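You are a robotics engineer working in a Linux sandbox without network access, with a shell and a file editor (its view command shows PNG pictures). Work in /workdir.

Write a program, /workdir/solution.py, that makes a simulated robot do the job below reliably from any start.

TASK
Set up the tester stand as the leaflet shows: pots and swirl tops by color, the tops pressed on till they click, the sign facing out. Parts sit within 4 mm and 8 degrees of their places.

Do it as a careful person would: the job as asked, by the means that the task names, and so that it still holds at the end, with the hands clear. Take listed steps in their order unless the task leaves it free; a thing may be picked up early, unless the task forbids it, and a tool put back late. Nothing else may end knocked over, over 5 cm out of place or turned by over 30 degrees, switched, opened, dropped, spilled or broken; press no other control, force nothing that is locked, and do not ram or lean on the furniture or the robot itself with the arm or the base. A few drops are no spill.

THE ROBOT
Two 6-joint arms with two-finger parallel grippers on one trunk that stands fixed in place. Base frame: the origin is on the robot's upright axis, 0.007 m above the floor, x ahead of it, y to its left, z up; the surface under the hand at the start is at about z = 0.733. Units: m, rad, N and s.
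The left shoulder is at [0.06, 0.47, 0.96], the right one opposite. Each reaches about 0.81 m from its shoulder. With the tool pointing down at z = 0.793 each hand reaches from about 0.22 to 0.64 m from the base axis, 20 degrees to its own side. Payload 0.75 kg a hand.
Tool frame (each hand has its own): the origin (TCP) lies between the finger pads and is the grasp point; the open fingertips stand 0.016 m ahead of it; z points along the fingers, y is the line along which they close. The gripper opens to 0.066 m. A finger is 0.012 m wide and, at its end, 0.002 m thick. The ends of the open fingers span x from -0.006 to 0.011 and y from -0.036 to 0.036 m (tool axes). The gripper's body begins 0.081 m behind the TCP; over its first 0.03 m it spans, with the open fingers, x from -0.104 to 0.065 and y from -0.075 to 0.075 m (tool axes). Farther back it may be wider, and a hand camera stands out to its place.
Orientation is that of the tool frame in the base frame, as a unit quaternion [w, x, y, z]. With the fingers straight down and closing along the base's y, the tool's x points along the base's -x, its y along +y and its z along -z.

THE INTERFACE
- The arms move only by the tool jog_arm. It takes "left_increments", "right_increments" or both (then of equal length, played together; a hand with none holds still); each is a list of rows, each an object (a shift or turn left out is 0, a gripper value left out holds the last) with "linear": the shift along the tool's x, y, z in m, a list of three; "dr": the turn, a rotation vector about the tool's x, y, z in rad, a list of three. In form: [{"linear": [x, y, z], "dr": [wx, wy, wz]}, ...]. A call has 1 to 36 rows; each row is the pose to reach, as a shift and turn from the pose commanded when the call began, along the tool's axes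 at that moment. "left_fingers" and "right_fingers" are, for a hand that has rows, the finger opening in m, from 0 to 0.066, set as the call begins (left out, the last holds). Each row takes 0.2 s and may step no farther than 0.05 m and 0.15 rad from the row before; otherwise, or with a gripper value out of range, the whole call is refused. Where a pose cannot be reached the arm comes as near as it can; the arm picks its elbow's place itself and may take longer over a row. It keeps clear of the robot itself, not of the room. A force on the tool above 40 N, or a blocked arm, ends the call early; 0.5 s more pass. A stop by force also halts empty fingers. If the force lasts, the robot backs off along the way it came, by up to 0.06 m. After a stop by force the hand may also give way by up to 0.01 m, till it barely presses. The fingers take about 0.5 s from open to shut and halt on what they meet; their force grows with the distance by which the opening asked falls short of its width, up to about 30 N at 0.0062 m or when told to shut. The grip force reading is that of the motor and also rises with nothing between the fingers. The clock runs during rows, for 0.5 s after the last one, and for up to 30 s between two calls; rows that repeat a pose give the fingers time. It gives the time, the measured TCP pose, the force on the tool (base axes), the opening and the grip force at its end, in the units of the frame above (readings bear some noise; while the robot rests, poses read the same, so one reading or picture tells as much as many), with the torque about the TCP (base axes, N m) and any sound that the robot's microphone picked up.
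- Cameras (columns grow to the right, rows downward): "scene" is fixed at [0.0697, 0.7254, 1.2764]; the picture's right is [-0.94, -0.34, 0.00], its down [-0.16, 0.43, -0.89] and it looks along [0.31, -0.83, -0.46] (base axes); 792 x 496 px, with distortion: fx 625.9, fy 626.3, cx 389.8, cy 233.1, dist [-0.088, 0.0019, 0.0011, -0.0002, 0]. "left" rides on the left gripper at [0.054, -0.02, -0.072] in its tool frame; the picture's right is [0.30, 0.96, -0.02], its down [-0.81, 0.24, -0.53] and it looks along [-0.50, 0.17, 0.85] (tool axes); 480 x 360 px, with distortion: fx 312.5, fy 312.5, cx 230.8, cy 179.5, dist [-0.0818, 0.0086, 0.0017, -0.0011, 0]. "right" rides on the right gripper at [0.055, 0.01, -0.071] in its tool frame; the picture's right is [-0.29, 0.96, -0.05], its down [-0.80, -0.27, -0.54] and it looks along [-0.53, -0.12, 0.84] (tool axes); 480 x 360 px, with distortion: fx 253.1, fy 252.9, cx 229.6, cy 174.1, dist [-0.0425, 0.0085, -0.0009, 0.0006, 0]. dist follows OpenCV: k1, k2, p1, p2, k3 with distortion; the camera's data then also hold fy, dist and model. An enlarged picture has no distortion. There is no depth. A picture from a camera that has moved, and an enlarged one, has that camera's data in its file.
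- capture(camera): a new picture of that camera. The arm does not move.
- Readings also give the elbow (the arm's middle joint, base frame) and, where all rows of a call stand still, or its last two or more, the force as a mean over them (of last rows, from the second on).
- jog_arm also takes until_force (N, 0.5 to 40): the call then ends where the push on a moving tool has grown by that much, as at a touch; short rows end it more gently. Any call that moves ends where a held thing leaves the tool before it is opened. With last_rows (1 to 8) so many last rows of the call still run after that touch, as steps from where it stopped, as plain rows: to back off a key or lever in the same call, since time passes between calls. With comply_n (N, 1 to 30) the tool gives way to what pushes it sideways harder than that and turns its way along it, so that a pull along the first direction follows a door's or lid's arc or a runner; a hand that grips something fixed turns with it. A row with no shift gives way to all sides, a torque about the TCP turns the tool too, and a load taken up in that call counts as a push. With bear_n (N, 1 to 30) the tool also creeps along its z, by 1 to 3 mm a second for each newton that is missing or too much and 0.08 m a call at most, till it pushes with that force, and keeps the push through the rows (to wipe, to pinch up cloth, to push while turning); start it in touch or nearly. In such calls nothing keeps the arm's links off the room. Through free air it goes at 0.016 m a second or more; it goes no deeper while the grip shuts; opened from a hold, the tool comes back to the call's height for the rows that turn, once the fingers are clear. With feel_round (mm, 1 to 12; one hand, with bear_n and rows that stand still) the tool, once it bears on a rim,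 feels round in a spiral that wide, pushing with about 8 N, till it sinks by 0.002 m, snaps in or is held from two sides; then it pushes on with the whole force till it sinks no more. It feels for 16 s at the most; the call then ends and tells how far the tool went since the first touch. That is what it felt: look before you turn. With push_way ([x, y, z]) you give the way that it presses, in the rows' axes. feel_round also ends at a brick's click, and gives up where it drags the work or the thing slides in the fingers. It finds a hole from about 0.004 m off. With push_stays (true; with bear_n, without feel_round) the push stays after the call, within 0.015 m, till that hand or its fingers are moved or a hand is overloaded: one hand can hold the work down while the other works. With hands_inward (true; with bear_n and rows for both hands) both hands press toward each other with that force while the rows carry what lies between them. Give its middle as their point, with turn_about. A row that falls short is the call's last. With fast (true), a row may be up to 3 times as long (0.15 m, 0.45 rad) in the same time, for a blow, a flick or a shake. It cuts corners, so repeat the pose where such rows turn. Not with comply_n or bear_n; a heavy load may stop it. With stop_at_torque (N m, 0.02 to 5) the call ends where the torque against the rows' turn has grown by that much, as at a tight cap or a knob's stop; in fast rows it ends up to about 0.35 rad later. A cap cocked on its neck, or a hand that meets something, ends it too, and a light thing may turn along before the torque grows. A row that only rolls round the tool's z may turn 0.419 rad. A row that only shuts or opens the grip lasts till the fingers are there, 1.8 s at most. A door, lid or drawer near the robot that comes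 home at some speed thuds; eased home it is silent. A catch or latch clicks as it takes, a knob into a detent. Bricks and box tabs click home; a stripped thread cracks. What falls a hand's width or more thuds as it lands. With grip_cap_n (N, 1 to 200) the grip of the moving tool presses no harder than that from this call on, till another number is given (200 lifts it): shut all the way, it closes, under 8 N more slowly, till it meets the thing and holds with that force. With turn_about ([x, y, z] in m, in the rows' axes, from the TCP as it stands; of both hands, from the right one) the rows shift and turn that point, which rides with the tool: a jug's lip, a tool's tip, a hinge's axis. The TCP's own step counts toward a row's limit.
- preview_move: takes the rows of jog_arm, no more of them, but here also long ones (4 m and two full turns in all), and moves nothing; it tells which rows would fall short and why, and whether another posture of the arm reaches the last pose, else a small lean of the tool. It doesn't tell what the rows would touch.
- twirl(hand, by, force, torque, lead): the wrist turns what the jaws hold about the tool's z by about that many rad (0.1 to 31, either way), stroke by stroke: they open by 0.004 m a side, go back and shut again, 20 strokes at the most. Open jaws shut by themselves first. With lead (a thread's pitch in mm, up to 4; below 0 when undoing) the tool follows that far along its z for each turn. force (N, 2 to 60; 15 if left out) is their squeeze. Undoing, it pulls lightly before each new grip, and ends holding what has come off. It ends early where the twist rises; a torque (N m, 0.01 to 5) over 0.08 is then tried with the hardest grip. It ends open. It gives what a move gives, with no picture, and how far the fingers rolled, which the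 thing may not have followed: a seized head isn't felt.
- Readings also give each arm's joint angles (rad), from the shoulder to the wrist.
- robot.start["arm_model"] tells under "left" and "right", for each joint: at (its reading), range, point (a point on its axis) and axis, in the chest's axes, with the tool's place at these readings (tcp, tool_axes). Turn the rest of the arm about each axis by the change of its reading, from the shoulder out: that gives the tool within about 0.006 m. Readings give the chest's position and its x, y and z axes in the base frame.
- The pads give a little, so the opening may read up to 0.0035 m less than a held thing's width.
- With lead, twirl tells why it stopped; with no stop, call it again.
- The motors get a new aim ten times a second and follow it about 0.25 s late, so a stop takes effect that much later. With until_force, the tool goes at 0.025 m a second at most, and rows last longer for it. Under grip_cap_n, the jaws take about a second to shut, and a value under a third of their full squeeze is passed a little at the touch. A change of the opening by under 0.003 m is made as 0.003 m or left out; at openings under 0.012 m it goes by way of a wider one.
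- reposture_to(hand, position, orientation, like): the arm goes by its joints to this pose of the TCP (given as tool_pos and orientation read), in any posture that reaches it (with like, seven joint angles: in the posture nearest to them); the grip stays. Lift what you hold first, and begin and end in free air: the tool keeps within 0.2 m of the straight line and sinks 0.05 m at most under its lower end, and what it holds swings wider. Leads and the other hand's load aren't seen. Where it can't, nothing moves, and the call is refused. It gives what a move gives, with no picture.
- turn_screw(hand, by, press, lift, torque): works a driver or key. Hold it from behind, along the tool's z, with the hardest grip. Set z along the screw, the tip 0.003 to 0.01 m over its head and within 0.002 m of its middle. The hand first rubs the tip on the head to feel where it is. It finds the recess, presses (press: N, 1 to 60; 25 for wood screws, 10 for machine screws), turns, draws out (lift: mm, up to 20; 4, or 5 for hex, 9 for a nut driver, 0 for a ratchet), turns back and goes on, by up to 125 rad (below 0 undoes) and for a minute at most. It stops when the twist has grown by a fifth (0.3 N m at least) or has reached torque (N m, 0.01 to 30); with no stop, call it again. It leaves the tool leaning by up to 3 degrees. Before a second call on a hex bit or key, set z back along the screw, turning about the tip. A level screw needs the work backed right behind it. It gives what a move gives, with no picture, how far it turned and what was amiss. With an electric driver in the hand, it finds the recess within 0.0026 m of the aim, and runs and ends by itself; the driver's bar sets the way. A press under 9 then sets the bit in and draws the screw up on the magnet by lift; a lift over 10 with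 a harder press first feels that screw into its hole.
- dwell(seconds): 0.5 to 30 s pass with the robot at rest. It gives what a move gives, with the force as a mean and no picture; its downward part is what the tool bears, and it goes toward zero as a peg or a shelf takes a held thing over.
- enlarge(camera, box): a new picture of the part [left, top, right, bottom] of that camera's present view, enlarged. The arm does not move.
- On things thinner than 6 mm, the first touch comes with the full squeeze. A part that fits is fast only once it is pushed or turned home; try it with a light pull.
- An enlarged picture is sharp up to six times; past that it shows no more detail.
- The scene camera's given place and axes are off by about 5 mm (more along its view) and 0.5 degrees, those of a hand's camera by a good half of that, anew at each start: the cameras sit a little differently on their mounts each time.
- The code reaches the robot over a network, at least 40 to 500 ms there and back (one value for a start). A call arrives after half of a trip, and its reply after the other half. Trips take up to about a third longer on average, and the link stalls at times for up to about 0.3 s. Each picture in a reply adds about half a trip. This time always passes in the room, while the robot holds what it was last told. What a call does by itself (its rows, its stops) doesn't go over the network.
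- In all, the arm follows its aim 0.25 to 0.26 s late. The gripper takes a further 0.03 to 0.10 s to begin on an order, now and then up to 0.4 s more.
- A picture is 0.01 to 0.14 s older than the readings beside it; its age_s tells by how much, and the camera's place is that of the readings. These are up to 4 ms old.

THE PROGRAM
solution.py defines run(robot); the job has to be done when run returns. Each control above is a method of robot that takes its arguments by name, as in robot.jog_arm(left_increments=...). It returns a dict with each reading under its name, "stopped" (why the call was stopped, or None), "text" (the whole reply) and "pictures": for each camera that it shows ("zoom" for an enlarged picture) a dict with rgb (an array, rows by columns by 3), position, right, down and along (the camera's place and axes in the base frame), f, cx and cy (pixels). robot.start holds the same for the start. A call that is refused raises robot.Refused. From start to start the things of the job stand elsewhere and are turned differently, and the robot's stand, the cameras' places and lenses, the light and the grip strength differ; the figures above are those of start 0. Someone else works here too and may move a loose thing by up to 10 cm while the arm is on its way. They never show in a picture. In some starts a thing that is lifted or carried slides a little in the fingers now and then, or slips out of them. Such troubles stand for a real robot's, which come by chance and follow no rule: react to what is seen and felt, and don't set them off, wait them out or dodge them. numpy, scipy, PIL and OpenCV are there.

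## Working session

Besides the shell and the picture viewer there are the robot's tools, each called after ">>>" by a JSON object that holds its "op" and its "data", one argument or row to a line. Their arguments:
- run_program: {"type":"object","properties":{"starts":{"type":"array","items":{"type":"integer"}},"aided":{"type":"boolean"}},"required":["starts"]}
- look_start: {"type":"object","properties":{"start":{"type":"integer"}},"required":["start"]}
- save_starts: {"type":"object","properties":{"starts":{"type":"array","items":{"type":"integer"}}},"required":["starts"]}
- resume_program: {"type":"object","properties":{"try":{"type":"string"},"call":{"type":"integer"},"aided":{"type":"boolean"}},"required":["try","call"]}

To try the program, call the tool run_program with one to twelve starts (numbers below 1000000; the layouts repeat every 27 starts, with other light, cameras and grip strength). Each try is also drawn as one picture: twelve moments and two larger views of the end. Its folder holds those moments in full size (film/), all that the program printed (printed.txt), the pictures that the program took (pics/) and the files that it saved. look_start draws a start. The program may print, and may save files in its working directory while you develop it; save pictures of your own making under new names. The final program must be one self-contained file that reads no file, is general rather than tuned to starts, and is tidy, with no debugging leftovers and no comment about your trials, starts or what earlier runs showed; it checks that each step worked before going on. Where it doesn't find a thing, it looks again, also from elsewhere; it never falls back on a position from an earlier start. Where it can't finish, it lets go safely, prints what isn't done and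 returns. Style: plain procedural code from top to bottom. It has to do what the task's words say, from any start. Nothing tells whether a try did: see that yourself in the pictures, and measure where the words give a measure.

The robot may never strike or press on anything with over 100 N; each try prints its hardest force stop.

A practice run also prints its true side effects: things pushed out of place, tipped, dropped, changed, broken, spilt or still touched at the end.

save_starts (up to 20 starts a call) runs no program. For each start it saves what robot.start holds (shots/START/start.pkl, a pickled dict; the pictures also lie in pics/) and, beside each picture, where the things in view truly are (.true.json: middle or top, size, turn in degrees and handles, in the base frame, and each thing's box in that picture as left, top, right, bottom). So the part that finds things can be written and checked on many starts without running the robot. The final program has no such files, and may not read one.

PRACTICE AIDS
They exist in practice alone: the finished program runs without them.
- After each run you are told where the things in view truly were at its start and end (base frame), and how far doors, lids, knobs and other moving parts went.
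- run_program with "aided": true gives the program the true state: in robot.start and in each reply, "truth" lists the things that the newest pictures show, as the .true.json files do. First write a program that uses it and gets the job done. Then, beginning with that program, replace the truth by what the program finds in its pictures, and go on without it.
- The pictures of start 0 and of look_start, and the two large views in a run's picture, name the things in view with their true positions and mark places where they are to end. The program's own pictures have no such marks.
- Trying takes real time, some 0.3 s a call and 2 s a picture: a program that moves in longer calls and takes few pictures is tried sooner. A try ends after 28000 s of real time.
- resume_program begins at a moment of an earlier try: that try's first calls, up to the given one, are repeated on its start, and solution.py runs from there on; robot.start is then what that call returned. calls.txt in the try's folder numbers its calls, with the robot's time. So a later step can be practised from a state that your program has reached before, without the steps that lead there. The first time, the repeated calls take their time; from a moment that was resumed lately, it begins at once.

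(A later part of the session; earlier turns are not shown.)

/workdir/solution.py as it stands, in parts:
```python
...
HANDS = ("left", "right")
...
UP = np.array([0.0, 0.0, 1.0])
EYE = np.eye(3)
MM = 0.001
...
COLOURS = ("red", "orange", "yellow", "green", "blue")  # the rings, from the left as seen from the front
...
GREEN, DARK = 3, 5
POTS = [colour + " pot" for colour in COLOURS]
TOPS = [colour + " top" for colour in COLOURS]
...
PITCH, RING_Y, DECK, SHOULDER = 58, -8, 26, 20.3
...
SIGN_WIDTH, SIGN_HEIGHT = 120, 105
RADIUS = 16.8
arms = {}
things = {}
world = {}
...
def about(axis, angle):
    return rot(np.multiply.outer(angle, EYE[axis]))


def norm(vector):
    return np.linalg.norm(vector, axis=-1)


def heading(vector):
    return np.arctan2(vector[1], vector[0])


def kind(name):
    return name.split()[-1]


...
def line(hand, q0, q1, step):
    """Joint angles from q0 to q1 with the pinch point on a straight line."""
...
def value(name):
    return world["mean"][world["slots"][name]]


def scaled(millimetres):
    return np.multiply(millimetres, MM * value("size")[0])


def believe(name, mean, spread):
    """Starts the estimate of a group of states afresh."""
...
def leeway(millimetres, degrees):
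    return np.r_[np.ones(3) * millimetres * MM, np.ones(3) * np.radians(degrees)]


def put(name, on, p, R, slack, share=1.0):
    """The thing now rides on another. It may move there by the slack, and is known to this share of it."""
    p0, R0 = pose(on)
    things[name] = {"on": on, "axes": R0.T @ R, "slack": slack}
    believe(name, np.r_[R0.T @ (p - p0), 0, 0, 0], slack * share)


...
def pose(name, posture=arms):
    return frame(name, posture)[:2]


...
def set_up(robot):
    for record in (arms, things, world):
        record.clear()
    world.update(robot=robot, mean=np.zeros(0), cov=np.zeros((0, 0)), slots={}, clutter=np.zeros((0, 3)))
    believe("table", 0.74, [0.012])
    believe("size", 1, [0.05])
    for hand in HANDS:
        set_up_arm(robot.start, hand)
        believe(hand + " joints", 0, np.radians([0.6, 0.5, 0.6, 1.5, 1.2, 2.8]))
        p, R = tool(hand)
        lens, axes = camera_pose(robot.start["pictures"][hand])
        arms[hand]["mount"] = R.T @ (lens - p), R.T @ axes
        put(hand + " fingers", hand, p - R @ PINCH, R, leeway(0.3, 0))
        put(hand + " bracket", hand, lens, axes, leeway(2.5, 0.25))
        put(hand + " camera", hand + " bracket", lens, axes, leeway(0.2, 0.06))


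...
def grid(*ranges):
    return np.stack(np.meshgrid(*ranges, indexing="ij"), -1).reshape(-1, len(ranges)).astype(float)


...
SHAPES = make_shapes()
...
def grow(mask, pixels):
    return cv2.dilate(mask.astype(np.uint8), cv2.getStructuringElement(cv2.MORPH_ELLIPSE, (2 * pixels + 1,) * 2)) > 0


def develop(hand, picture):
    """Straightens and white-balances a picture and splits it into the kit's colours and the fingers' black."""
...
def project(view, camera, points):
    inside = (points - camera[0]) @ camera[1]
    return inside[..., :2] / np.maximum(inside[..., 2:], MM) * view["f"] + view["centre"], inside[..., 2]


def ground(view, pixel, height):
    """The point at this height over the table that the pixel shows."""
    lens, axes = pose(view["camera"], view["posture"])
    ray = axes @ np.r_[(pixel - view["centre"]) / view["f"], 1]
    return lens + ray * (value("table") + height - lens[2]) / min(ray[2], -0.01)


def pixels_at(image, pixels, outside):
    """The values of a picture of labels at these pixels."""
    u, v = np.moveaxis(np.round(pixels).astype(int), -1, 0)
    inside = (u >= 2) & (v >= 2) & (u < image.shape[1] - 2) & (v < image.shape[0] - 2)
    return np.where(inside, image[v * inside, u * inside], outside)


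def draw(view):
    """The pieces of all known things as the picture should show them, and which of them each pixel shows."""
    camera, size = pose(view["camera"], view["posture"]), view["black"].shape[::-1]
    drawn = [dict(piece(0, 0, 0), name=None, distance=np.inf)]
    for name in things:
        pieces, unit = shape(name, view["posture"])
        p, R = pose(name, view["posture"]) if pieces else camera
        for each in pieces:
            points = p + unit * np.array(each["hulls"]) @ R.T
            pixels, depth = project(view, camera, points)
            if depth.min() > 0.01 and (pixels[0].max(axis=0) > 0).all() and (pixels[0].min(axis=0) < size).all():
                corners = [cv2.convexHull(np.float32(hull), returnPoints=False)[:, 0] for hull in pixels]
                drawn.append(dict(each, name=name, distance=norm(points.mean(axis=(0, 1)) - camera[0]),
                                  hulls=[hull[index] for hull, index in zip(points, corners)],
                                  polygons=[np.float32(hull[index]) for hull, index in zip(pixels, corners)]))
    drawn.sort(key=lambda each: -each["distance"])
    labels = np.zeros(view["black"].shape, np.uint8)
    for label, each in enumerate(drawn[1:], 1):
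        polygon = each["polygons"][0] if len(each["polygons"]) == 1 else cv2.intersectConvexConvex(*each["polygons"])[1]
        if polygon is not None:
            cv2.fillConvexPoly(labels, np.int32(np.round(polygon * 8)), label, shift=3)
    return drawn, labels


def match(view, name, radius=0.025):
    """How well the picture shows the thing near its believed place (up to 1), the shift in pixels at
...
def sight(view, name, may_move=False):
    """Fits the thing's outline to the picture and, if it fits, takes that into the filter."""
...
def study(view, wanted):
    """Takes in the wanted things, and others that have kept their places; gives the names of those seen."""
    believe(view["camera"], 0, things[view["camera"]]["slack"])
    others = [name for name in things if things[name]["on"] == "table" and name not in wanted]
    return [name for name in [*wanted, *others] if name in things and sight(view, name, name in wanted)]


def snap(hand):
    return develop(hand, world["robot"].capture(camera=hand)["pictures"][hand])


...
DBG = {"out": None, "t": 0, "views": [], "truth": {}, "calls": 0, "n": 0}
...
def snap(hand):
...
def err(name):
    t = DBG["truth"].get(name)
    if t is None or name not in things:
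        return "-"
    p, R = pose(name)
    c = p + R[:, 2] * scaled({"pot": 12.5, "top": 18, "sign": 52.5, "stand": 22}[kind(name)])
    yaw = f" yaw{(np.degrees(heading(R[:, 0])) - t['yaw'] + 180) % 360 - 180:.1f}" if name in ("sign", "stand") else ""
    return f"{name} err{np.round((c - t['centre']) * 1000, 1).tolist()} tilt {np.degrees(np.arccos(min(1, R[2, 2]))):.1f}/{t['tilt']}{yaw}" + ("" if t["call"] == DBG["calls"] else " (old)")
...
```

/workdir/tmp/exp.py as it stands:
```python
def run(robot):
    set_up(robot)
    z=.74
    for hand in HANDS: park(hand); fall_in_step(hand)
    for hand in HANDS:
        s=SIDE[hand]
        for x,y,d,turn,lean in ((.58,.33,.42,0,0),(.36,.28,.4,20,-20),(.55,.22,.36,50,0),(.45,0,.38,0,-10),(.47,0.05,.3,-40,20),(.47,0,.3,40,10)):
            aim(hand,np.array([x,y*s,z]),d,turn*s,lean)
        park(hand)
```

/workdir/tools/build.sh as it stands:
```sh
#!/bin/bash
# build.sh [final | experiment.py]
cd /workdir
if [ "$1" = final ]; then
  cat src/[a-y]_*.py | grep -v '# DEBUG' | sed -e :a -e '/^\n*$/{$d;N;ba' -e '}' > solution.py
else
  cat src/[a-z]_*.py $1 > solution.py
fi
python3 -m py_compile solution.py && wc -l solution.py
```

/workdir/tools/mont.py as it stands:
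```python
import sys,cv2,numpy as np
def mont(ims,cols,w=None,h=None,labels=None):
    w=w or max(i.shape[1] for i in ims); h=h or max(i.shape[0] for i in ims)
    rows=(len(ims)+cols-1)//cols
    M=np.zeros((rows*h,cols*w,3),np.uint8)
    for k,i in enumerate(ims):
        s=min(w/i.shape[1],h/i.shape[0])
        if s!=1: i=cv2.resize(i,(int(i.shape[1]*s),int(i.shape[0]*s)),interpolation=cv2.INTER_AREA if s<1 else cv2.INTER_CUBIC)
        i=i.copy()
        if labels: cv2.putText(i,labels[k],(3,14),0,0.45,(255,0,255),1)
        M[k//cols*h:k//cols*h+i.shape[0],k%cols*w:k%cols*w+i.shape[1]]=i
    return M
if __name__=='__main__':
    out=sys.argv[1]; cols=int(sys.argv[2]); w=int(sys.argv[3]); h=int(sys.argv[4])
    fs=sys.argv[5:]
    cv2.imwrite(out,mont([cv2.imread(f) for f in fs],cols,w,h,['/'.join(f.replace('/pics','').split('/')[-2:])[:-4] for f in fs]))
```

>>> {"op": "run_program", "data": {
  "starts": [1,4,7,10,11,12,29,33],
  "aided": true
}}

```text
start 1: the program ran to its end; ended at 59 s after 30 calls; force stops 0; side effects: none; picture: runs/009_start1/film.png
truly, at the start (base frame, m): tester stand middle [0.489, 0.054, 0.763], turned -111.0 degrees; red tester pot middle [0.683, -0.146, 0.753], turned 126.0 degrees; orange tester pot middle [0.396, -0.265, 0.753], turned 113.0 degrees; yellow tester pot middle [0.322, 0.135, 0.753], turned -130.0 degrees; green tester pot middle [0.552, 0.287, 0.753], turned -134.0 degrees; blue tester pot middle [0.427, -0.139, 0.753], turned -77.0 degrees; tester sign middle [0.673, -0.24, 0.799], turned -92.0 degrees; red swirl top middle [0.484, 0.306, 0.759], turned -159.0 degrees; orange swirl top middle [0.625, 0.231, 0.759], turned 147.0 degrees; yellow swirl top middle [0.515, -0.233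, 0.759], turned -37.0 degrees; green swirl top middle [0.453, 0.349, 0.759], turned 169.0 degrees; blue swirl top middle [0.617, -0.095, 0.759], turned -102.0 degrees; shelf divider middle [0.445, -0.438, 0.769], turned -92.0 degrees; glue stick pack middle [0.563, -0.393, 0.786], turned -132.0 degrees; shelf divider middle [0.444, -0.476, 0.769], turned -92.0 degrees; shelf divider middle [0.443, -0.514, 0.769], turned -92.0 degrees
truly, at the end (base frame, m): tester stand middle [0.489, 0.054, 0.763], turned -111.0 degrees; red tester pot middle [0.683, -0.146, 0.753], turned 126.0 degrees; orange tester pot middle [0.396, -0.265, 0.753], turned 113.0 degrees; yellow tester pot middle [0.322, 0.135, 0.753], turned -130.0 degrees; green tester pot middle [0.552, 0.287, 0.753], turned -134.0 degrees; blue tester pot middle [0.427, -0.139, 0.753], turned -77.0 degrees; tester sign middle [0.673, -0.24, 0.799], turned -92.0 degrees; red swirl top middle [0.484, 0.306, 0.759], turned -159.0 degrees; orange swirl top middle [0.625, 0.231, 0.759], turned 147.0 degrees; yellow swirl top middle [0.515, -0.233, 0.759], turned -37.0 degrees; green swirl top middle [0.453, 0.349, 0.759], turned 169.0 degrees; blue swirl top middle [0.617, -0.095, 0.759], turned -102.0 degrees; shelf divider middle [0.445, -0.438, 0.769], turned -92.0 degrees; shelf divider middle [0.444, -0.476, 0.769], turned -92.0 degrees; shelf divider middle [0.443, -0.514, 0.769], turned -92.0 degrees; tape pack middle [0.547, -0.494, 0.78], turned -120.0 degrees

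start 4: the program ran to its end; ended at 61 s after 30 calls; force stops 0; side effects: none; picture: runs/009_start4/film.png
truly, at the start (base frame, m): tester stand middle [0.533, -0.005, 0.77], turned -84.0 degrees; red tester pot middle [0.382, -0.276, 0.761], turned 53.0 degrees; orange tester pot middle [0.491, 0.231, 0.761], turned -104.0 degrees; yellow tester pot middle [0.371, -0.165, 0.761], turned 83.0 degrees; green tester pot middle [0.424, 0.113, 0.761], turned -129.0 degrees; blue tester pot middle [0.521, -0.295, 0.761], turned -90.0 degrees; tester sign middle [0.681, -0.236, 0.805], turned -72.0 degrees; red swirl top middle [0.497, -0.213, 0.766], turned -59.0 degrees; orange swirl top middle [0.629, 0.166, 0.766], turned 66.0 degrees; yellow swirl top middle [0.616, 0.27, 0.766], turned 101.0 degrees; green swirl top middle [0.565, -0.35, 0.766], turned 20.0 degrees; blue swirl top middle [0.413, 0.185, 0.766], turned -73.0 degrees; shelf divider middle [0.445, -0.457, 0.779], turned -91.0 degrees; glue stick pack middle [0.546, -0.43, 0.793], turned -78.0 degrees; shelf divider middle [0.444, -0.499, 0.779], turned -91.0 degrees; crayon box middle [0.667, -0.406, 0.795], turned -81.0 degrees
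truly, at the end (base frame, m): tester stand middle [0.533, -0.005, 0.77], turned -84.0 degrees; red tester pot middle [0.382, -0.276, 0.761], turned 53.0 degrees; orange tester pot middle [0.491, 0.231, 0.761], turned -104.0 degrees; yellow tester pot middle [0.371, -0.165, 0.761], turned 83.0 degrees; green tester pot middle [0.424, 0.113, 0.761], turned -129.0 degrees; blue tester pot middle [0.521, -0.295, 0.761], turned -90.0 degrees; tester sign middle [0.681, -0.236, 0.805], turned -72.0 degrees; red swirl top middle [0.497, -0.213, 0.766], turned -59.0 degrees; orange swirl top middle [0.629, 0.166, 0.766], turned 66.0 degrees; yellow swirl top middle [0.616, 0.27, 0.766], turned 101.0 degrees; green swirl top middle [0.565, -0.35, 0.766], turned 20.0 degrees; blue swirl top middle [0.413, 0.185, 0.766], turned -73.0 degrees; shelf divider middle [0.445, -0.457, 0.779], turned -91.0 degrees; shelf divider middle [0.444, -0.499, 0.779], turned -91.0 degrees; shelf divider middle [0.443, -0.541, 0.779], turned -91.0 degrees; glue stick pack middle [0.546, -0.43, 0.793], turned -78.0 degrees

start 7: the program ran to its end; ended at 64 s after 30 calls; force stops 0; side effects: none; picture: runs/009_start7/film.png
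truly, at the start (base frame, m): tester stand middle [0.507, -0.071, 0.769], turned 7.0 degrees; red tester pot middle [0.572, 0.084, 0.759], turned -123.0 degrees; orange tester pot middle [0.353, 0.175, 0.759], turned 134.0 degrees; yellow tester pot middle [0.64, 0.326, 0.759], turned 115.0 degrees; green tester pot middle [0.445, -0.293, 0.759], turned 50.0 degrees; blue tester pot middle [0.489, -0.409, 0.759], turned -96.0 degrees; tester sign middle [0.739, -0.336, 0.805], turned -82.0 degrees; red swirl top middle [0.347, 0.062, 0.765], turned 83.0 degrees; orange swirl top middle [0.657, -0.24, 0.765], turned -162.0 degrees; yellow swirl top middle [0.556, -0.211, 0.765], turned 49.0 degrees; green swirl top middle [0.5, -0.279, 0.765], turned 74.0 degrees; blue swirl top middle [0.438, 0.02, 0.765], turned 11.0 degrees; glue stick pack middle [0.623, -0.51, 0.793], turned -83.0 degrees
truly, at the end (base frame, m): tester stand middle [0.507, -0.071, 0.769], turned 7.0 degrees; red tester pot middle [0.572, 0.084, 0.759], turned -123.0 degrees; orange tester pot middle [0.353, 0.175, 0.759], turned 134.0 degrees; yellow tester pot middle [0.64, 0.326, 0.759], turned 115.0 degrees; green tester pot middle [0.445, -0.293, 0.759], turned 50.0 degrees; blue tester pot middle [0.489, -0.409, 0.759], turned -96.0 degrees; tester sign middle [0.739, -0.336, 0.805], turned -82.0 degrees; red swirl top middle [0.347, 0.062, 0.765], turned 83.0 degrees; orange swirl top middle [0.657, -0.24, 0.765], turned -162.0 degrees; yellow swirl top middle [0.556, -0.211, 0.765], turned 49.0 degrees; green swirl top middle [0.5, -0.279, 0.765], turned 74.0 degrees; blue swirl top middle [0.438, 0.02, 0.765], turned 11.0 degrees; shelf divider middle [0.551, -0.571, 0.776],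 turned -82.0 degrees; shelf divider middle [0.556, -0.61, 0.776], turned -82.0 degrees; glue stick pack middle [0.623, -0.51, 0.793], turned -83.0 degrees; shelf divider middle [0.568, -0.659, 0.776], turned -83.0 degrees

start 10: the program ran to its end; ended at 60 s after 30 calls; force stops 0; side effects: none; picture: runs/009_start10/film.png
truly, at the start (base frame, m): tester stand middle [0.423, -0.075, 0.764], turned -16.0 degrees; red tester pot middle [0.362, -0.38, 0.754], turned 120.0 degrees; orange tester pot middle [0.487, -0.363, 0.754], turned -73.0 degrees; yellow tester pot middle [0.438, 0.224, 0.754], turned -92.0 degrees; green tester pot middle [0.552, 0.066, 0.754], turned -60.0 degrees; blue tester pot middle [0.56, 0.142, 0.754], turned -107.0 degrees; tester sign middle [0.597, -0.451, 0.8], turned -102.0 degrees; red swirl top middle [0.472, -0.421, 0.76], turned -66.0 degrees; orange swirl top middle [0.389, -0.267, 0.76], turned 110.0 degrees; yellow swirl top middle [0.529, 0.24, 0.76], turned -1.0 degrees; green swirl top middle [0.613, 0.201, 0.76], turned 41.0 degrees; blue swirl top middle [0.574, -0.355, 0.76], turned -83.0 degrees
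truly, at the end (base frame, m): tester stand middle [0.423, -0.075, 0.764], turned -16.0 degrees; red tester pot middle [0.362, -0.38, 0.754], turned 120.0 degrees; orange tester pot middle [0.487, -0.363, 0.754], turned -73.0 degrees; yellow tester pot middle [0.438, 0.224, 0.754], turned -92.0 degrees; green tester pot middle [0.552, 0.066, 0.754], turned -60.0 degrees; blue tester pot middle [0.56, 0.142, 0.754], turned -107.0 degrees; tester sign middle [0.597, -0.451, 0.8], turned -102.0 degrees; red swirl top middle [0.472, -0.421, 0.76], turned -66.0 degrees; orange swirl top middle [0.389, -0.267, 0.76], turned 110.0 degrees; yellow swirl top middle [0.529, 0.24, 0.76], turned -1.0 degrees; green swirl top middle [0.613, 0.201, 0.76], turned 41.0 degrees; blue swirl top middle [0.574, -0.355, 0.76], turned -83.0 degrees; shelf divider middle [0.303, -0.604, 0.773], turned -107.0 degrees; glue stick pack middle [0.445, -0.597, 0.786], turned -113.0 degrees; shelf divider middle [0.332, -0.645, 0.773], turned -102.0 degrees; shelf divider middle [0.323, -0.687, 0.773], turned -102.0 degrees

start 11: the program ran to its end; ended at 65 s after 30 calls; force stops 0; side effects: none; picture: runs/009_start11/film.png
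truly, at the start (base frame, m): tester stand middle [0.465, 0.084, 0.758], turned 136.0 degrees; red tester pot middle [0.554, -0.308, 0.748], turned 21.0 degrees; orange tester pot middle [0.446, -0.135, 0.748], turned 0.0 degrees; yellow tester pot middle [0.627, 0.338, 0.748], turned -78.0 degrees; green tester pot middle [0.544, 0.23, 0.748], turned -60.0 degrees; blue tester pot middle [0.521, 0.354, 0.748], turned 39.0 degrees; tester sign middle [0.671, -0.273, 0.797], turned -97.0 degrees; red swirl top middle [0.538, -0.189, 0.754], turned 100.0 degrees; orange swirl top middle [0.304, -0.156, 0.754], turned 95.0 degrees; yellow swirl top middle [0.56, 0.302, 0.754], turned -106.0 degrees; green swirl top middle [0.602, -0.229, 0.754], turned -146.0 degrees; blue swirl top middle [0.708, 0.41, 0.754], turned -88.0 degrees; shelf divider middle [0.427, -0.444, 0.766], turned -97.0 degrees
truly, at the end (base frame, m): tester stand middle [0.465, 0.084, 0.758], turned 136.0 degrees; red tester pot middle [0.554, -0.308, 0.748], turned 21.0 degrees; orange tester pot middle [0.446, -0.135, 0.748], turned 0.0 degrees; yellow tester pot middle [0.627, 0.338, 0.748], turned -78.0 degrees; green tester pot middle [0.544, 0.23, 0.748], turned -60.0 degrees; blue tester pot middle [0.521, 0.354, 0.748], turned 39.0 degrees; tester sign middle [0.671, -0.273, 0.797], turned -97.0 degrees; red swirl top middle [0.538, -0.189, 0.754], turned 100.0 degrees; orange swirl top middle [0.304, -0.156, 0.754], turned 95.0 degrees; yellow swirl top middle [0.56, 0.302, 0.754], turned -106.0 degrees; green swirl top middle [0.602, -0.229, 0.754], turned -146.0 degrees; blue swirl top middle [0.708, 0.41, 0.754], turned -88.0 degrees; shelf divider middle [0.427, -0.444, 0.766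], turned -97.0 degrees; shelf divider middle [0.421, -0.487, 0.766], turned -97.0 degrees; shelf divider middle [0.415, -0.53, 0.766], turned -97.0 degrees; glue stick pack middle [0.548, -0.449, 0.781], turned -95.0 degrees

start 12: the program ran to its end; ended at 64 s after 30 calls; force stops 0; side effects: none; picture: runs/009_start12/film.png
truly, at the start (base frame, m): tester stand middle [0.447, 0.029, 0.754], turned 35.0 degrees; red tester pot middle [0.575, -0.288, 0.744], turned -172.0 degrees; orange tester pot middle [0.397, 0.205, 0.744], turned 120.0 degrees; yellow tester pot middle [0.497, -0.38, 0.744], turned 44.0 degrees; green tester pot middle [0.648, 0.107, 0.744], turned 16.0 degrees; blue tester pot middle [0.295, -0.2, 0.744], turned -14.0 degrees; tester sign middle [0.73, -0.256, 0.79], turned -75.0 degrees; red swirl top middle [0.501, 0.223, 0.75], turned 108.0 degrees; orange swirl top middle [0.462, -0.327, 0.75], turned 145.0 degrees; yellow swirl top middle [0.239, 0.174, 0.75], turned -140.0 degrees; green swirl top middle [0.313, 0.155, 0.75], turned -23.0 degrees; blue swirl top middle [0.5, -0.233, 0.75], turned -91.0 degrees; shelf divider middle [0.568, -0.508, 0.762], turned -75.0 degrees; glue stick pack middle [0.657, -0.447, 0.774], turned -109.0 degrees; shelf divider middle [0.572, -0.54, 0.762], turned -74.0 degrees; shelf divider middle [0.597, -0.569, 0.762], turned -66.0 degrees
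truly, at the end (base frame, m): tester stand middle [0.447, 0.029, 0.754], turned 35.0 degrees; red tester pot middle [0.575, -0.288, 0.744], turned -172.0 degrees; orange tester pot middle [0.397, 0.205, 0.744], turned 120.0 degrees; yellow tester pot middle [0.497, -0.38, 0.744], turned 44.0 degrees; green tester pot middle [0.648, 0.107, 0.744], turned 16.0 degrees; blue tester pot middle [0.295, -0.2, 0.744], turned -14.0 degrees; tester sign middle [0.73, -0.256, 0.79], turned -75.0 degrees; red swirl top middle [0.501, 0.223, 0.75], turned 108.0 degrees; orange swirl top middle [0.462, -0.327, 0.75], turned 145.0 degrees; yellow swirl top middle [0.239, 0.174, 0.75], turned -140.0 degrees; green swirl top middle [0.313, 0.155, 0.75], turned -23.0 degrees; blue swirl top middle [0.5, -0.233, 0.75], turned -91.0 degrees; shelf divider middle [0.568, -0.508, 0.762], turned -75.0 degrees; shelf divider middle [0.572, -0.54, 0.762], turned -74.0 degrees; shelf divider middle [0.597, -0.569, 0.762], turned -66.0 degrees; glue stick pack middle [0.657, -0.447, 0.774], turned -109.0 degrees

start 29: the program ran to its end; ended at 68 s after 30 calls; force stops 0; side effects: none; picture: runs/009_start29/film.png
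truly, at the start (base frame, m): tester stand middle [0.486, 0.054, 0.77], turned -161.0 degrees; red tester pot middle [0.565, 0.224, 0.761], turned 18.0 degrees; orange tester pot middle [0.644, -0.112, 0.761], turned -151.0 degrees; yellow tester pot middle [0.447, 0.168, 0.761], turned -171.0 degrees; green tester pot middle [0.575, -0.206, 0.761], turned 105.0 degrees; blue tester pot middle [0.352, -0.128, 0.761], turned 74.0 degrees; tester sign middle [0.69, -0.189, 0.807], turned -80.0 degrees; red swirl top middle [0.306, 0.256, 0.766], turned 135.0 degrees; orange swirl top middle [0.415, -0.27, 0.766], turned -89.0 degrees; yellow swirl top middle [0.341, 0.176, 0.766], turned 43.0 degrees; green swirl top middle [0.469, -0.084, 0.766], turned -139.0 degrees; blue swirl top middle [0.384, 0.281, 0.766], turned 28.0 degrees; shelf divider middle [0.51, -0.428, 0.778], turned -80.0 degrees; glue stick pack middle [0.587, -0.387, 0.792], turned -55.0 degrees
truly, at the end (base frame, m): tester stand middle [0.486, 0.054, 0.77], turned -161.0 degrees; red tester pot middle [0.565, 0.224, 0.761], turned 18.0 degrees; orange tester pot middle [0.644, -0.112, 0.761], turned -151.0 degrees; yellow tester pot middle [0.447, 0.168, 0.761], turned -171.0 degrees; green tester pot middle [0.575, -0.206, 0.761], turned 105.0 degrees; blue tester pot middle [0.352, -0.128, 0.761], turned 74.0 degrees; tester sign middle [0.69, -0.189, 0.807], turned -80.0 degrees; red swirl top middle [0.306, 0.256, 0.766], turned 135.0 degrees; orange swirl top middle [0.415, -0.27, 0.766], turned -89.0 degrees; yellow swirl top middle [0.341, 0.176, 0.766], turned 43.0 degrees; green swirl top middle [0.469, -0.084, 0.766], turned -139.0 degrees; blue swirl top middle [0.384, 0.281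, 0.766], turned 28.0 degrees; shelf divider middle [0.51, -0.428, 0.778], turned -80.0 degrees; shelf divider middle [0.525, -0.51, 0.778], turned -80.0 degrees; shelf divider middle [0.55, -0.463, 0.778], turned -79.0 degrees; glue stick pack middle [0.587, -0.387, 0.792], turned -55.0 degrees

start 33: the program ran to its end; ended at 63 s after 30 calls; force stops 0; side effects: none; picture: runs/009_start33/film.png
truly, at the start (base frame, m): tester stand middle [0.429, -0.045, 0.768], turned 156.0 degrees; red tester pot middle [0.429, -0.284, 0.757], turned 11.0 degrees; orange tester pot middle [0.376, -0.348, 0.757], turned 116.0 degrees; yellow tester pot middle [0.369, 0.166, 0.757], turned 129.0 degrees; green tester pot middle [0.279, 0.164, 0.757], turned -112.0 degrees; blue tester pot middle [0.339, -0.261, 0.757], turned 87.0 degrees; tester sign middle [0.685, -0.317, 0.807], turned -86.0 degrees; red swirl top middle [0.395, 0.265, 0.763], turned 8.0 degrees; orange swirl top middle [0.619, -0.267, 0.763], turned 87.0 degrees; yellow swirl top middle [0.483, 0.331, 0.763], turned 137.0 degrees; green swirl top middle [0.489, -0.232, 0.763], turned -163.0 degrees; blue swirl top middle [0.53, 0.183, 0.763], turned 90.0 degrees; leaflet middle [0.761, 0.072, 0.879], turned -92.0 degrees
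truly, at the end (base frame, m): tester stand middle [0.429, -0.045, 0.768], turned 156.0 degrees; red tester pot middle [0.429, -0.284, 0.757], turned 11.0 degrees; orange tester pot middle [0.376, -0.348, 0.757], turned 116.0 degrees; yellow tester pot middle [0.369, 0.166, 0.757], turned 129.0 degrees; green tester pot middle [0.279, 0.164, 0.757], turned -112.0 degrees; blue tester pot middle [0.339, -0.261, 0.757], turned 87.0 degrees; tester sign middle [0.685, -0.317, 0.807], turned -86.0 degrees; red swirl top middle [0.395, 0.265, 0.763], turned 8.0 degrees; yellow swirl top middle [0.483, 0.331, 0.763], turned 137.0 degrees; green swirl top middle [0.489, -0.232, 0.763], turned -163.0 degrees; blue swirl top middle [0.53, 0.183, 0.763], turned 90.0 degrees; shelf divider middle [0.478, -0.539, 0.771], turned -86.0 degrees; shelf divider middle [0.481, -0.576, 0.771], turned -86.0 degrees; shelf divider middle [0.483, -0.613, 0.771], turned -86.0 degrees; glue stick pack middle [0.588, -0.494, 0.786], turned -112.0 degrees; tape pack middle [0.609, -0.589, 0.784], turned -131.0 degrees
```

```bash
cd /workdir
cat > src/g_find.py <<'EOF'
# ---------------------------------------------------------------- finding things

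def patches(view, colour, height, widths):
    """The middles, at this height, of the patches of a colour that no known thing accounts for."""
    drawn, labels = draw(view)
    known = grow(np.array([each["level"] > 0 for each in drawn])[labels], 3) | view["black"]
    mask = np.uint8((view["tints"][colour] > 0.09) & (view["nearest"] == colour) & ~known)
    mask = cv2.morphologyEx(cv2.morphologyEx(mask, cv2.MORPH_OPEN, np.ones((2, 2))), cv2.MORPH_CLOSE, np.ones((5, 5)))
    lens, axes = pose(view["camera"], view["posture"])
    middles = []
    for contour in cv2.findContours(mask, cv2.RETR_EXTERNAL, cv2.CHAIN_APPROX_SIMPLE)[0]:
        moments = cv2.moments(cv2.convexHull(contour))
        if moments["m00"] > 80:
            p = ground(view, np.array([moments["m10"], moments["m01"]]) / moments["m00"], scaled(height))
            width = np.sqrt(moments["m00"]) * (p - lens) @ axes[:, 2] / view["f"][0] / MM
            if widths[0] < width < widths[1] and 0.1 < p[0] < 0.9 and abs(p[1]) < 0.7:
                middles.append(p)
    return middles


def guess_stand(view):
    """Rows of patches in the rings' colours and spacing."""
    heights = [DECK + 4 + 10 * sum(is_seated(name) for name in pair) for pair in zip(POTS, TOPS)]
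    spots = [(colour, p[:2]) for colour in range(5) for p in patches(view, colour, heights[colour], (25, 70))]
    for (first, a), (last, b) in itertools.combinations(spots, 2):
        step = (b - a) / max(last - first, 1)
        if last - first >= 3 and abs(norm(step) / scaled(PITCH) - 1) < 0.2:
            count = len({colour for colour, p in spots if norm(a + (colour - first) * step - p) < 0.015})
            R = about(2, heading(step))
            if count >= 4:
                yield count / 5, np.r_[a + (2 - first) * step, value("table")] - scaled(RING_Y) * R[:, 1], R


def on_table(name, p, R):
    """Puts the thing on the table, with the slack that it has there."""
    if name == "stand":
        put(name, "table", p, R, leeway([10, 10, 0], [0, 0, 4]))
    elif name == "sign":
        put(name, "table", p, R, leeway([10, 10, 1], [1, 0.5, 8]))
    elif R[2, 2] > 0.99 and p[2] < value("table") + 0.005:
        put(name, "table", np.r_[p[:2], value("table")], EYE, leeway([10, 10, 0], 0))
    else:
        put(name, "table", p, R, leeway([10, 10, 3], 12))


def likeness(view, name, p, R):
    """The score and the refined pose of a thing that is tried out near this pose."""
    kept = dict(things), world["mean"].copy(), world["cov"].copy(), dict(world["slots"])
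    on_table(name, p, R)
    score, shift, area = match(view, name, 0.012)
    things.clear()
    things.update(kept[0])
    world.update(mean=kept[1], cov=kept[2], slots=kept[3])
    if area < (0.003 if name == "sign" else 0.0006):
        return 0, p, R
    pixel = project(view, pose(view["camera"], view["posture"]), p)[0]
    return score, ground(view, pixel + shift, p[2] - value("table")), R


def guess_sign(view):
    for p in patches(view, GREEN, 6 + SIGN_HEIGHT / 2, (50, 140)):
        foot, away = p - scaled(SIGN_HEIGHT / 2) * UP, heading(p - pose(view["camera"], view["posture"])[0])
        yield max((likeness(view, "sign", foot, about(2, away + np.radians(turn))) for turn in range(-150, -29, 15)),
                  key=lambda guess: guess[0])


def guess_part(view, name, fallen):
    """Patches that look more like this part than like the other part of its colour."""
    colour = COLOURS.index(name.split()[0])
    lying = [about(2, turn) @ about(1, np.pi / 2) for turn in np.arange(12) * np.pi / 6] + [about(1, np.pi)]
    for floor in (0, DECK)[:1 + fallen]:
        for p in patches(view, colour, floor + 14, (22, 55)):
            if (floor > 0) != over_stand(p):
                continue
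            poses = [(p + scaled(-14 * UP + [0, RADIUS, 25][int(round(1 - R[2, 2]))] * UP - 13 * R[:, 2] * [1, 1, 0]), R)
                     for R in [EYE] + lying * fallen]
            best = {each: max((likeness(view, each, *at) for at in poses), key=lambda guess: guess[0])
                    for each in (POTS[colour], TOPS[colour]) if each == name or not is_seated(each)}
            if max(best, key=lambda each: best[each][0]) == name:
                yield best[name]


def over_stand(p):
    foot, R = pose("stand")
    return bool((np.abs((p - foot) @ R)[:2] < scaled([150, 55])).all())


def is_seated(name):
    return name in things and things[name]["on"] == "stand"


def find(name, views, fallen=False):
    """Puts the thing where most of the pictures show it, if its outline fits there."""
    riders = {each: things.pop(each) for each in list(things) if things[each]["on"] == name}
    things.pop(name, None)
    guesses = [(*guess, view) for view in views for guess in (
        guess_stand(view) if name == "stand" else guess_sign(view) if name == "sign" else guess_part(view, name, fallen))]
    log("guesses", name, [(round(float(g[0]), 2), np.round(g[1][:2], 2).tolist(), int(round(g[2][2, 2]))) for g in guesses])  # DEBUG
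    guesses = [guess for guess in guesses if guess[0] > 0.72]
    support = [score / 10 + sum((other[0] - 0.7) ** 2 for other in guesses if norm(other[1] - p) < 0.03)
               for score, p, _, _ in guesses]
    for index in np.argsort(support)[::-1][:4]:
        _, p, R, view = guesses[index]
        on_table(name, p, R)
        things.update(riders)
        if sight(view, name, True):
            return True
        for each in (name, *riders):
            del things[each]
    return False


def map_clutter(views):
    """Marks as taken the places above the table where no picture shows bare table behind."""
    points = grid(np.arange(0.2, 0.9, 0.012), np.arange(-0.7, 0.7, 0.012), value("table") + [0.05, 0.08, 0.11, 0.14])
    seen, bare = np.zeros((2, len(points)))
    for view in views:
        drawn, labels = draw(view)
        known = grow(np.array([each["name"] in SHAPES for each in drawn])[labels], 4)
        marks = np.where(view["black"], 0, np.where(grow(view["tints"][:DARK].max(axis=0) > 0.13, 2) & ~known, 1, 2))
        pixels, depth = project(view, pose(view["camera"], view["posture"]), points)
        mark = pixels_at(marks, pixels, 0) * (depth > 0.03)
        seen, bare = seen + (mark == 1), bare + (mark == 2)
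    world["clutter"] = points[(seen >= 2) & (bare <= seen / 4)]


def take_stock(views):
    """Finds everything in the first pictures. They are gone through twice, the second time from a better guess."""
    spreads = {name: np.sqrt(world["cov"].diagonal()[slot]) for name, slot in world["slots"].items()}
    if not find("stand", views):
        return False
    for view in views:
        study(view, [view["camera"].replace("camera", "fingers")])
    for name in POTS + TOPS + ["sign"]:
        find(name, views)
    spreads.update({name: things[name]["slack"] for name in things})
    for name, spread in spreads.items():
        believe(name, value(name) * (kind(name) != "fingers"), spread)
    for view in views:
        study(view, [view["camera"].replace("camera", "fingers")])
    map_clutter(views)
    return True


EOF
cat > tools/off.py <<'EOF'
import sys,glob,pickle,copy,time; sys.path.insert(0,'/workdir/tools')
from mont import mont
exec(compile(''.join(open(f).read() for f in sorted(glob.glob('/workdir/src/[a-z]_*.py'))),'/workdir/solution.py','exec'))
VERB=[0]
def log(*a):
    if VERB[0]: print(*a)
def looks(d):
    L=[]
    with open(d+'/looks.pkl','rb') as f:
        while True:
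            try: L.append(pickle.load(f))
            except EOFError: return L
class Rob: pass
def pic_of(l): return dict(l['picture'],rgb=cv2.imdecode(l['picture']['rgb'],1))
def restore(l):
    for a,k in((arms,'arms'),(things,'things'),(world,'world')): a.clear(); a.update(copy.deepcopy(l[k]))
    DBG['truth']=l['truth']; DBG['calls']=l['call']
    return develop(l['hand'],pic_of(l))
def survey_views(L):
    r=Rob(); r.start=L[0]['start']; set_up(r); V=[develop(h,r.start['pictures'][h]) for h in HANDS]
    for l in L:
        for h in HANDS: arms[h].update(reading=l['arms'][h]['reading'],opening=l['arms'][h]['opening'])
        V.append(develop(l['hand'],pic_of(l)))
    DBG['truth']={k:dict(t,call=0) for k,t in L[-1]['truth'].items()}; DBG['calls']=0
    return V
def overlay(v,z=2,poly=False):
    im=cv2.resize(np.clip(v['rgb'][...,::-1]*220,0,255).astype(np.uint8),None,fx=z,fy=z,interpolation=cv2.INTER_CUBIC)
    P=lambda a:tuple(np.round((a+.5)*z-.5).astype(int).tolist())
    if poly:
        for e in draw(v)[0][1:]:
            for pl in e['polygons']: cv2.polylines(im,[np.int32(np.round((pl+.5)*z-.5))],True,(255,255,0),1)
    for n,d in v.get('notes',{}).items():
        if 'pixels' in d:
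            for p,nn,m,f,s in zip(d['pixels'],d['normals'],d['miss'],d['found'],d['sigma']):
                cv2.circle(im,P(p),1,(255,0,255) if f and abs(m)<1.3*s else (0,0,0),-1)
                if f: cv2.line(im,P(p),P(p+m*nn),(255,0,255))
            cv2.putText(im,f"{d['score']:.2f} {d.get('chi',-1):.0f}",P(d['pixels'].max(0)),0,.4,(0,0,160))
    return im
EOF
cat > tools/sv.py <<'EOF'
exec(open('/workdir/tools/off.py').read())
VERB[0]='-v' in sys.argv
for d in [a for a in sys.argv[1:] if a[0]!='-']:
    V=survey_views(looks(d)[:12]); t=time.time(); ok=take_stock(V)
    print(d,ok,f'{time.time()-t:.0f}s','table',((value('table')-DBG['truth']['stand']['foot_top_z'][0])*1000).round(1),'size',(value('size')/(DBG['truth']['stand']['size'][0]/.3)).round(3),err('stand'),err('sign'),'clutter',len(world['clutter']))
    print('   ',' '.join(str(np.round((pose(n)[0]-DBG['truth'][n]['centre'])[:2]*1000).astype(int)) if n in things else 'MISSING '+n for n in POTS+TOPS))
    N=[(kind(n),x) for v in V for n,x in v.get('notes',{}).items() if x['score']>0]
    print('   ',{k:(sum(kk==k for kk,x in N),sum(kk==k and 'chi' in x for kk,x in N),int(sum(kk==k and x.get('chi',99)<16 for kk,x in N))) for k in('fingers','stand','pot','top','sign')})
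    if VERB[0]:
        for h in HANDS: print(np.degrees(value(h+' joints')),value(h+' bracket')*1000,value(h+' fingers')*1000)
cv2.imwrite('tmp/m.png',mont([overlay(v,1) for v in V[2:]],4))
EOF
tools/build.sh tmp/exp.py; python3 tools/sv.py -v runs/009_start4; head -8 runs/009_start4/moves.txt
```

```text
923 solution.py
guesses stand [(1.0, [0.54, -0.01], 1), (1.0, [0.54, -0.01], 1), (1.0, [0.54, -0.01], 1), (1.0, [0.53, -0.01], 1), (1.0, [0.53, -0.01], 1), (1.0, [0.53, -0.01], 1)]
guesses red pot [(0.94, [0.39, -0.27], 1), (0.93, [0.39, -0.28], 1), (0.45, [0.63, -0.58], 1), (0.94, [0.39, -0.27], 1), (0.94, [0.39, -0.27], 1)]
guesses orange pot [(0.71, [0.77, 0.28], 1), (0.7, [0.82, 0.12], 1), (0.77, [0.81, -0.03], 1), (0.93, [0.49, 0.24], 1), (0.69, [0.75, 0.25], 1), (0.93, [0.49, 0.24], 1), (0.93, [0.49, 0.24], 1), (0.92, [0.49, 0.24], 1), (0.57, [0.81, -0.04], 1), (0.94, [0.49, 0.24], 1), (0.8, [0.68, -0.26], 1), (0.69, [0.45, -0.45], 1), (0.91, [0.49, 0.24], 1), (0.71, [0.88, 0.16], 1), (0.53, [0.86, -0.03], 1), (0.94, [0.49, 0.24], 1), (0.53, [0.45, -0.54], 1), (0.78, [0.86, -0.7], 1), (0.73, [0.84, 0.17], 1), (0.94, [0.49, 0.24], 1), (0.94, [0.49, 0.24], 1), (0.53, [0.89, -0.04], 1)]
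guesses yellow pot [(0.71, [0.76, 0.25], 1), (0.72, [0.81, 0.09], 1), (0.26, [0.83, -0.03], 1), (0.0, [0.59, 0.04], 1), (0.59, [0.68, -0.24], 1), (0.55, [0.45, -0.45], 1), (0.93, [0.38, -0.16], 1), (0.7, [0.75, 0.22], 1), (0.08, [0.52, 0.66], 1), (0.64, [0.75, 0.25], 1), (0.74, [0.76, 0.25], 1), (0.0, [0.59, 0.0], 1), (0.7, [0.45, -0.46], 1), (0.81, [0.68, -0.26], 1), (0.94, [0.38, -0.17], 1), (0.78, [0.87, 0.12], 1), (0.0, [0.6, 0.01], 1), (0.95, [0.38, -0.16], 1), (0.28, [0.83, -0.04], 1), (0.55, [0.68, -0.26], 1), (0.53, [0.47, -0.54], 1), (0.54, [0.68, -0.24], 1), (0.0, [0.6, -0.02], 1), (0.94, [0.38, -0.16], 1), (0.89, [0.44, -0.46], 1), (0.0, [0.59, 0.01], 1), (0.77, [0.77, 0.29], 1), (0.74, [0.83, 0.14], 1), (0.82, [0.88, -0.09], 1), (0.0, [0.59, 0.02], 1), (0.0, [0.6, 0.04], 1), (0.93, [0.38, -0.16], 1), (0.46, [0.91, 0.13], 1), (0.88, [0.8, 0.28], 1), (0.9, [0.68, -0.27], 1), (0.0, [0.61, 0.01], 1)]
guesses green pot [(0.43, [0.73, 0.23], 1), (0.89, [0.43, 0.12], 1), (0.31, [0.73, 0.21], 1), (0.86, [0.43, 0.12], 1), (0.3, [0.72, 0.24], 1), (0.42, [0.73, 0.22], 1), (0.32, [0.73, 0.22], 1), (0.89, [0.43, 0.12], 1), (0.9, [0.43, 0.12], 1), (0.91, [0.43, 0.12], 1), (0.63, [0.88, 0.34], 1), (0.42, [0.74, 0.24], 1), (0.91, [0.43, 0.12], 1), (0.91, [0.43, 0.12], 1)]
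guesses blue pot [(0.91, [0.53, -0.29], 1), (0.9, [0.53, -0.29], 1), (0.84, [0.53, -0.3], 1), (0.91, [0.53, -0.29], 1), (0.9, [0.53, -0.29], 1), (0.92, [0.53, -0.29], 1)]
guesses red top [(0.89, [0.5, -0.21], 1), (0.9, [0.5, -0.21], 1), (0.9, [0.5, -0.21], 1), (0.92, [0.51, -0.21], 1), (0.89, [0.51, -0.21], 1), (0.62, [0.6, -0.66], 1), (0.88, [0.5, -0.21], 1), (0.88, [0.51, -0.21], 1)]
guesses orange top [(0.93, [0.63, 0.17], 1), (0.76, [0.49, 0.64], 1), (0.93, [0.63, 0.17], 1), (0.6, [0.43, 0.64], 1), (0.91, [0.63, 0.17], 1), (0.58, [0.68, -0.24], 1), (0.92, [0.63, 0.17], 1), (0.91, [0.63, 0.17], 1), (0.32, [0.6, -0.56], 1), (0.55, [0.47, -0.49], 1), (0.56, [0.57, -0.41], 1), (0.54, [0.59, -0.64], 1), (0.93, [0.63, 0.17], 1), (0.93, [0.63, 0.18], 1), (0.93, [0.63, 0.17], 1)]
guesses yellow top [(0.92, [0.62, 0.28], 1), (0.9, [0.62, 0.28], 1), (0.3, [0.54, 0.64], 1), (0.93, [0.62, 0.28], 1), (0.6, [0.43, 0.64], 1), (0.92, [0.62, 0.28], 1), (0.61, [0.68, -0.24], 1), (0.83, [0.62, 0.27], 1), (0.62, [0.84, -0.1], 1), (0.73, [0.58, -0.53], 1), (0.43, [0.45, -0.45], 1), (0.53, [0.45, -0.49], 1), (0.6, [0.68, -0.24], 1), (0.93, [0.62, 0.28], 1), (0.81, [0.79, 0.39], 1), (0.93, [0.62, 0.28], 1)]
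guesses green top [(0.57, [0.84, 0.27], 1), (0.9, [0.57, -0.35], 1), (0.53, [0.82, 0.2], 1), (0.55, [0.82, 0.26], 1), (0.9, [0.57, -0.34], 1), (0.53, [0.78, -0.39], 1), (0.9, [0.57, -0.35], 1), (0.9, [0.57, -0.34], 1), (0.91, [0.57, -0.34], 1), (0.91, [0.57, -0.35], 1), (0.44, [0.75, 0.22], 1)]
guesses blue top [(0.87, [0.42, 0.19], 1), (0.64, [0.76, -0.65], 1), (0.86, [0.41, 0.19], 1), (0.86, [0.42, 0.19], 1), (0.86, [0.41, 0.19], 1), (0.86, [0.42, 0.19], 1), (0.87, [0.42, 0.19], 1), (0.88, [0.42, 0.19], 1), (0.4, [0.72, -0.61], 1), (0.89, [0.42, 0.19], 1), (0.91, [0.41, 0.19], 1), (0.88, [0.42, 0.19], 1)]
guesses sign [(0.45, [0.76, 0.08], 1), (0.75, [0.69, -0.23], 1), (0.8, [0.69, -0.23], 1), (0.43, [0.76, 0.08], 1), (0.77, [0.69, -0.23], 1), (0.61, [0.68, -0.23], 1), (0.75, [0.69, -0.23], 1), (0.46, [0.75, 0.08], 1), (0.43, [0.78, 0.09], 1)]
runs/009_start4 True 15s table [-19.8] size [0.998] stand err[6.8, 6.3, -19.6] tilt 0.0/0 yaw1.1 sign err[10.3, 7.3, -18.9] tilt 0.7/0 yaw0.8 clutter 3300
    [9 5] [3 6] [9 5] [5 5] [11  5] [10  5] [4 9] [2 8] [11  5] [4 5]
    {'fingers': (14, 14, 14), 'stand': (14, 14, 12), 'pot': (35, 31, 26), 'top': (42, 40, 38), 'sign': (7, 6, 6)}
[ 1.348  0.481  0.463 -0.903 -0.652  0.611] [ 52.445 -18.247 -72.691  -2.32   -6.938  -7.384] [-0.622 -0.062 -0.611  0.     0.     0.   ]
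[-0.258  0.751 -0.069  2.059 -3.568 -1.254] [ 55.795  13.966 -74.656  -2.714  -3.886  -5.455] [-0.739  0.453 -0.652  0.     0.     0.   ]
1 3.8 left [311.4 437.7 999.2] [ -9. -11.   6.  21.  -2. -11.] [ 2.3 -0.7  1.5] 0.0661 [-0.11 -0.12  1.86 -0.02  1.41 -0.11]
2 4.7 left [311.2 438.5 998. ] [-1. -3. -2. -3.  1. -0.] [0.5 0.6 1.7] 0.0661 [-0.11 -0.12  1.87 -0.02  1.41 -0.11]
3 8.0 right [ 310.8 -436.5  999.1] [ -1.  -4.   0. -15.   5.   0.] [ 2.1 -0.6  1.4] 0.0661 [ 0.12 -0.13  1.87  0.02  1.4   0.12]
4 9.0 right [ 310.1 -436.5  998.4] [-0. -1. -2. -0. -1. -0.] [ 0.4 -0.4  2.2] 0.0661 [ 0.12 -0.13  1.87  0.02  1.4   0.12]
5 11.9 left [ 446.8  325.4 1026.8] [-10.  -5. -15.   3.  -3.   4.] [-3.6  1.2 -1.9] 0.0661 [-0.36  0.41  1.17 -0.    1.59 -0.11]
7 14.7 left [ 335.5  247.2 1032.5] [ -2.  -5. -16.  -3.  -0.  -0.] [-2.3  1.8 -1.6] 0.0661 [-0.6   0.43  1.16 -0.13  1.89 -0.41]
9 17.7 left [469.8 154.3 967.2] [ -4.  -8. -26.   2.   4.  -5.] [-2.9  3.7 -1.1] 0.0661 [-0.65  0.83  0.69 -0.    1.65 -1.05]
11 21.7 left [354.4  59.8 978.2] [ -3. -36.  -1.   2.  -2.   4.] [ 2.3 -1.4 -0.2] 0.0661 [-0.95  0.79  0.73 -0.    1.66 -0.08]
```

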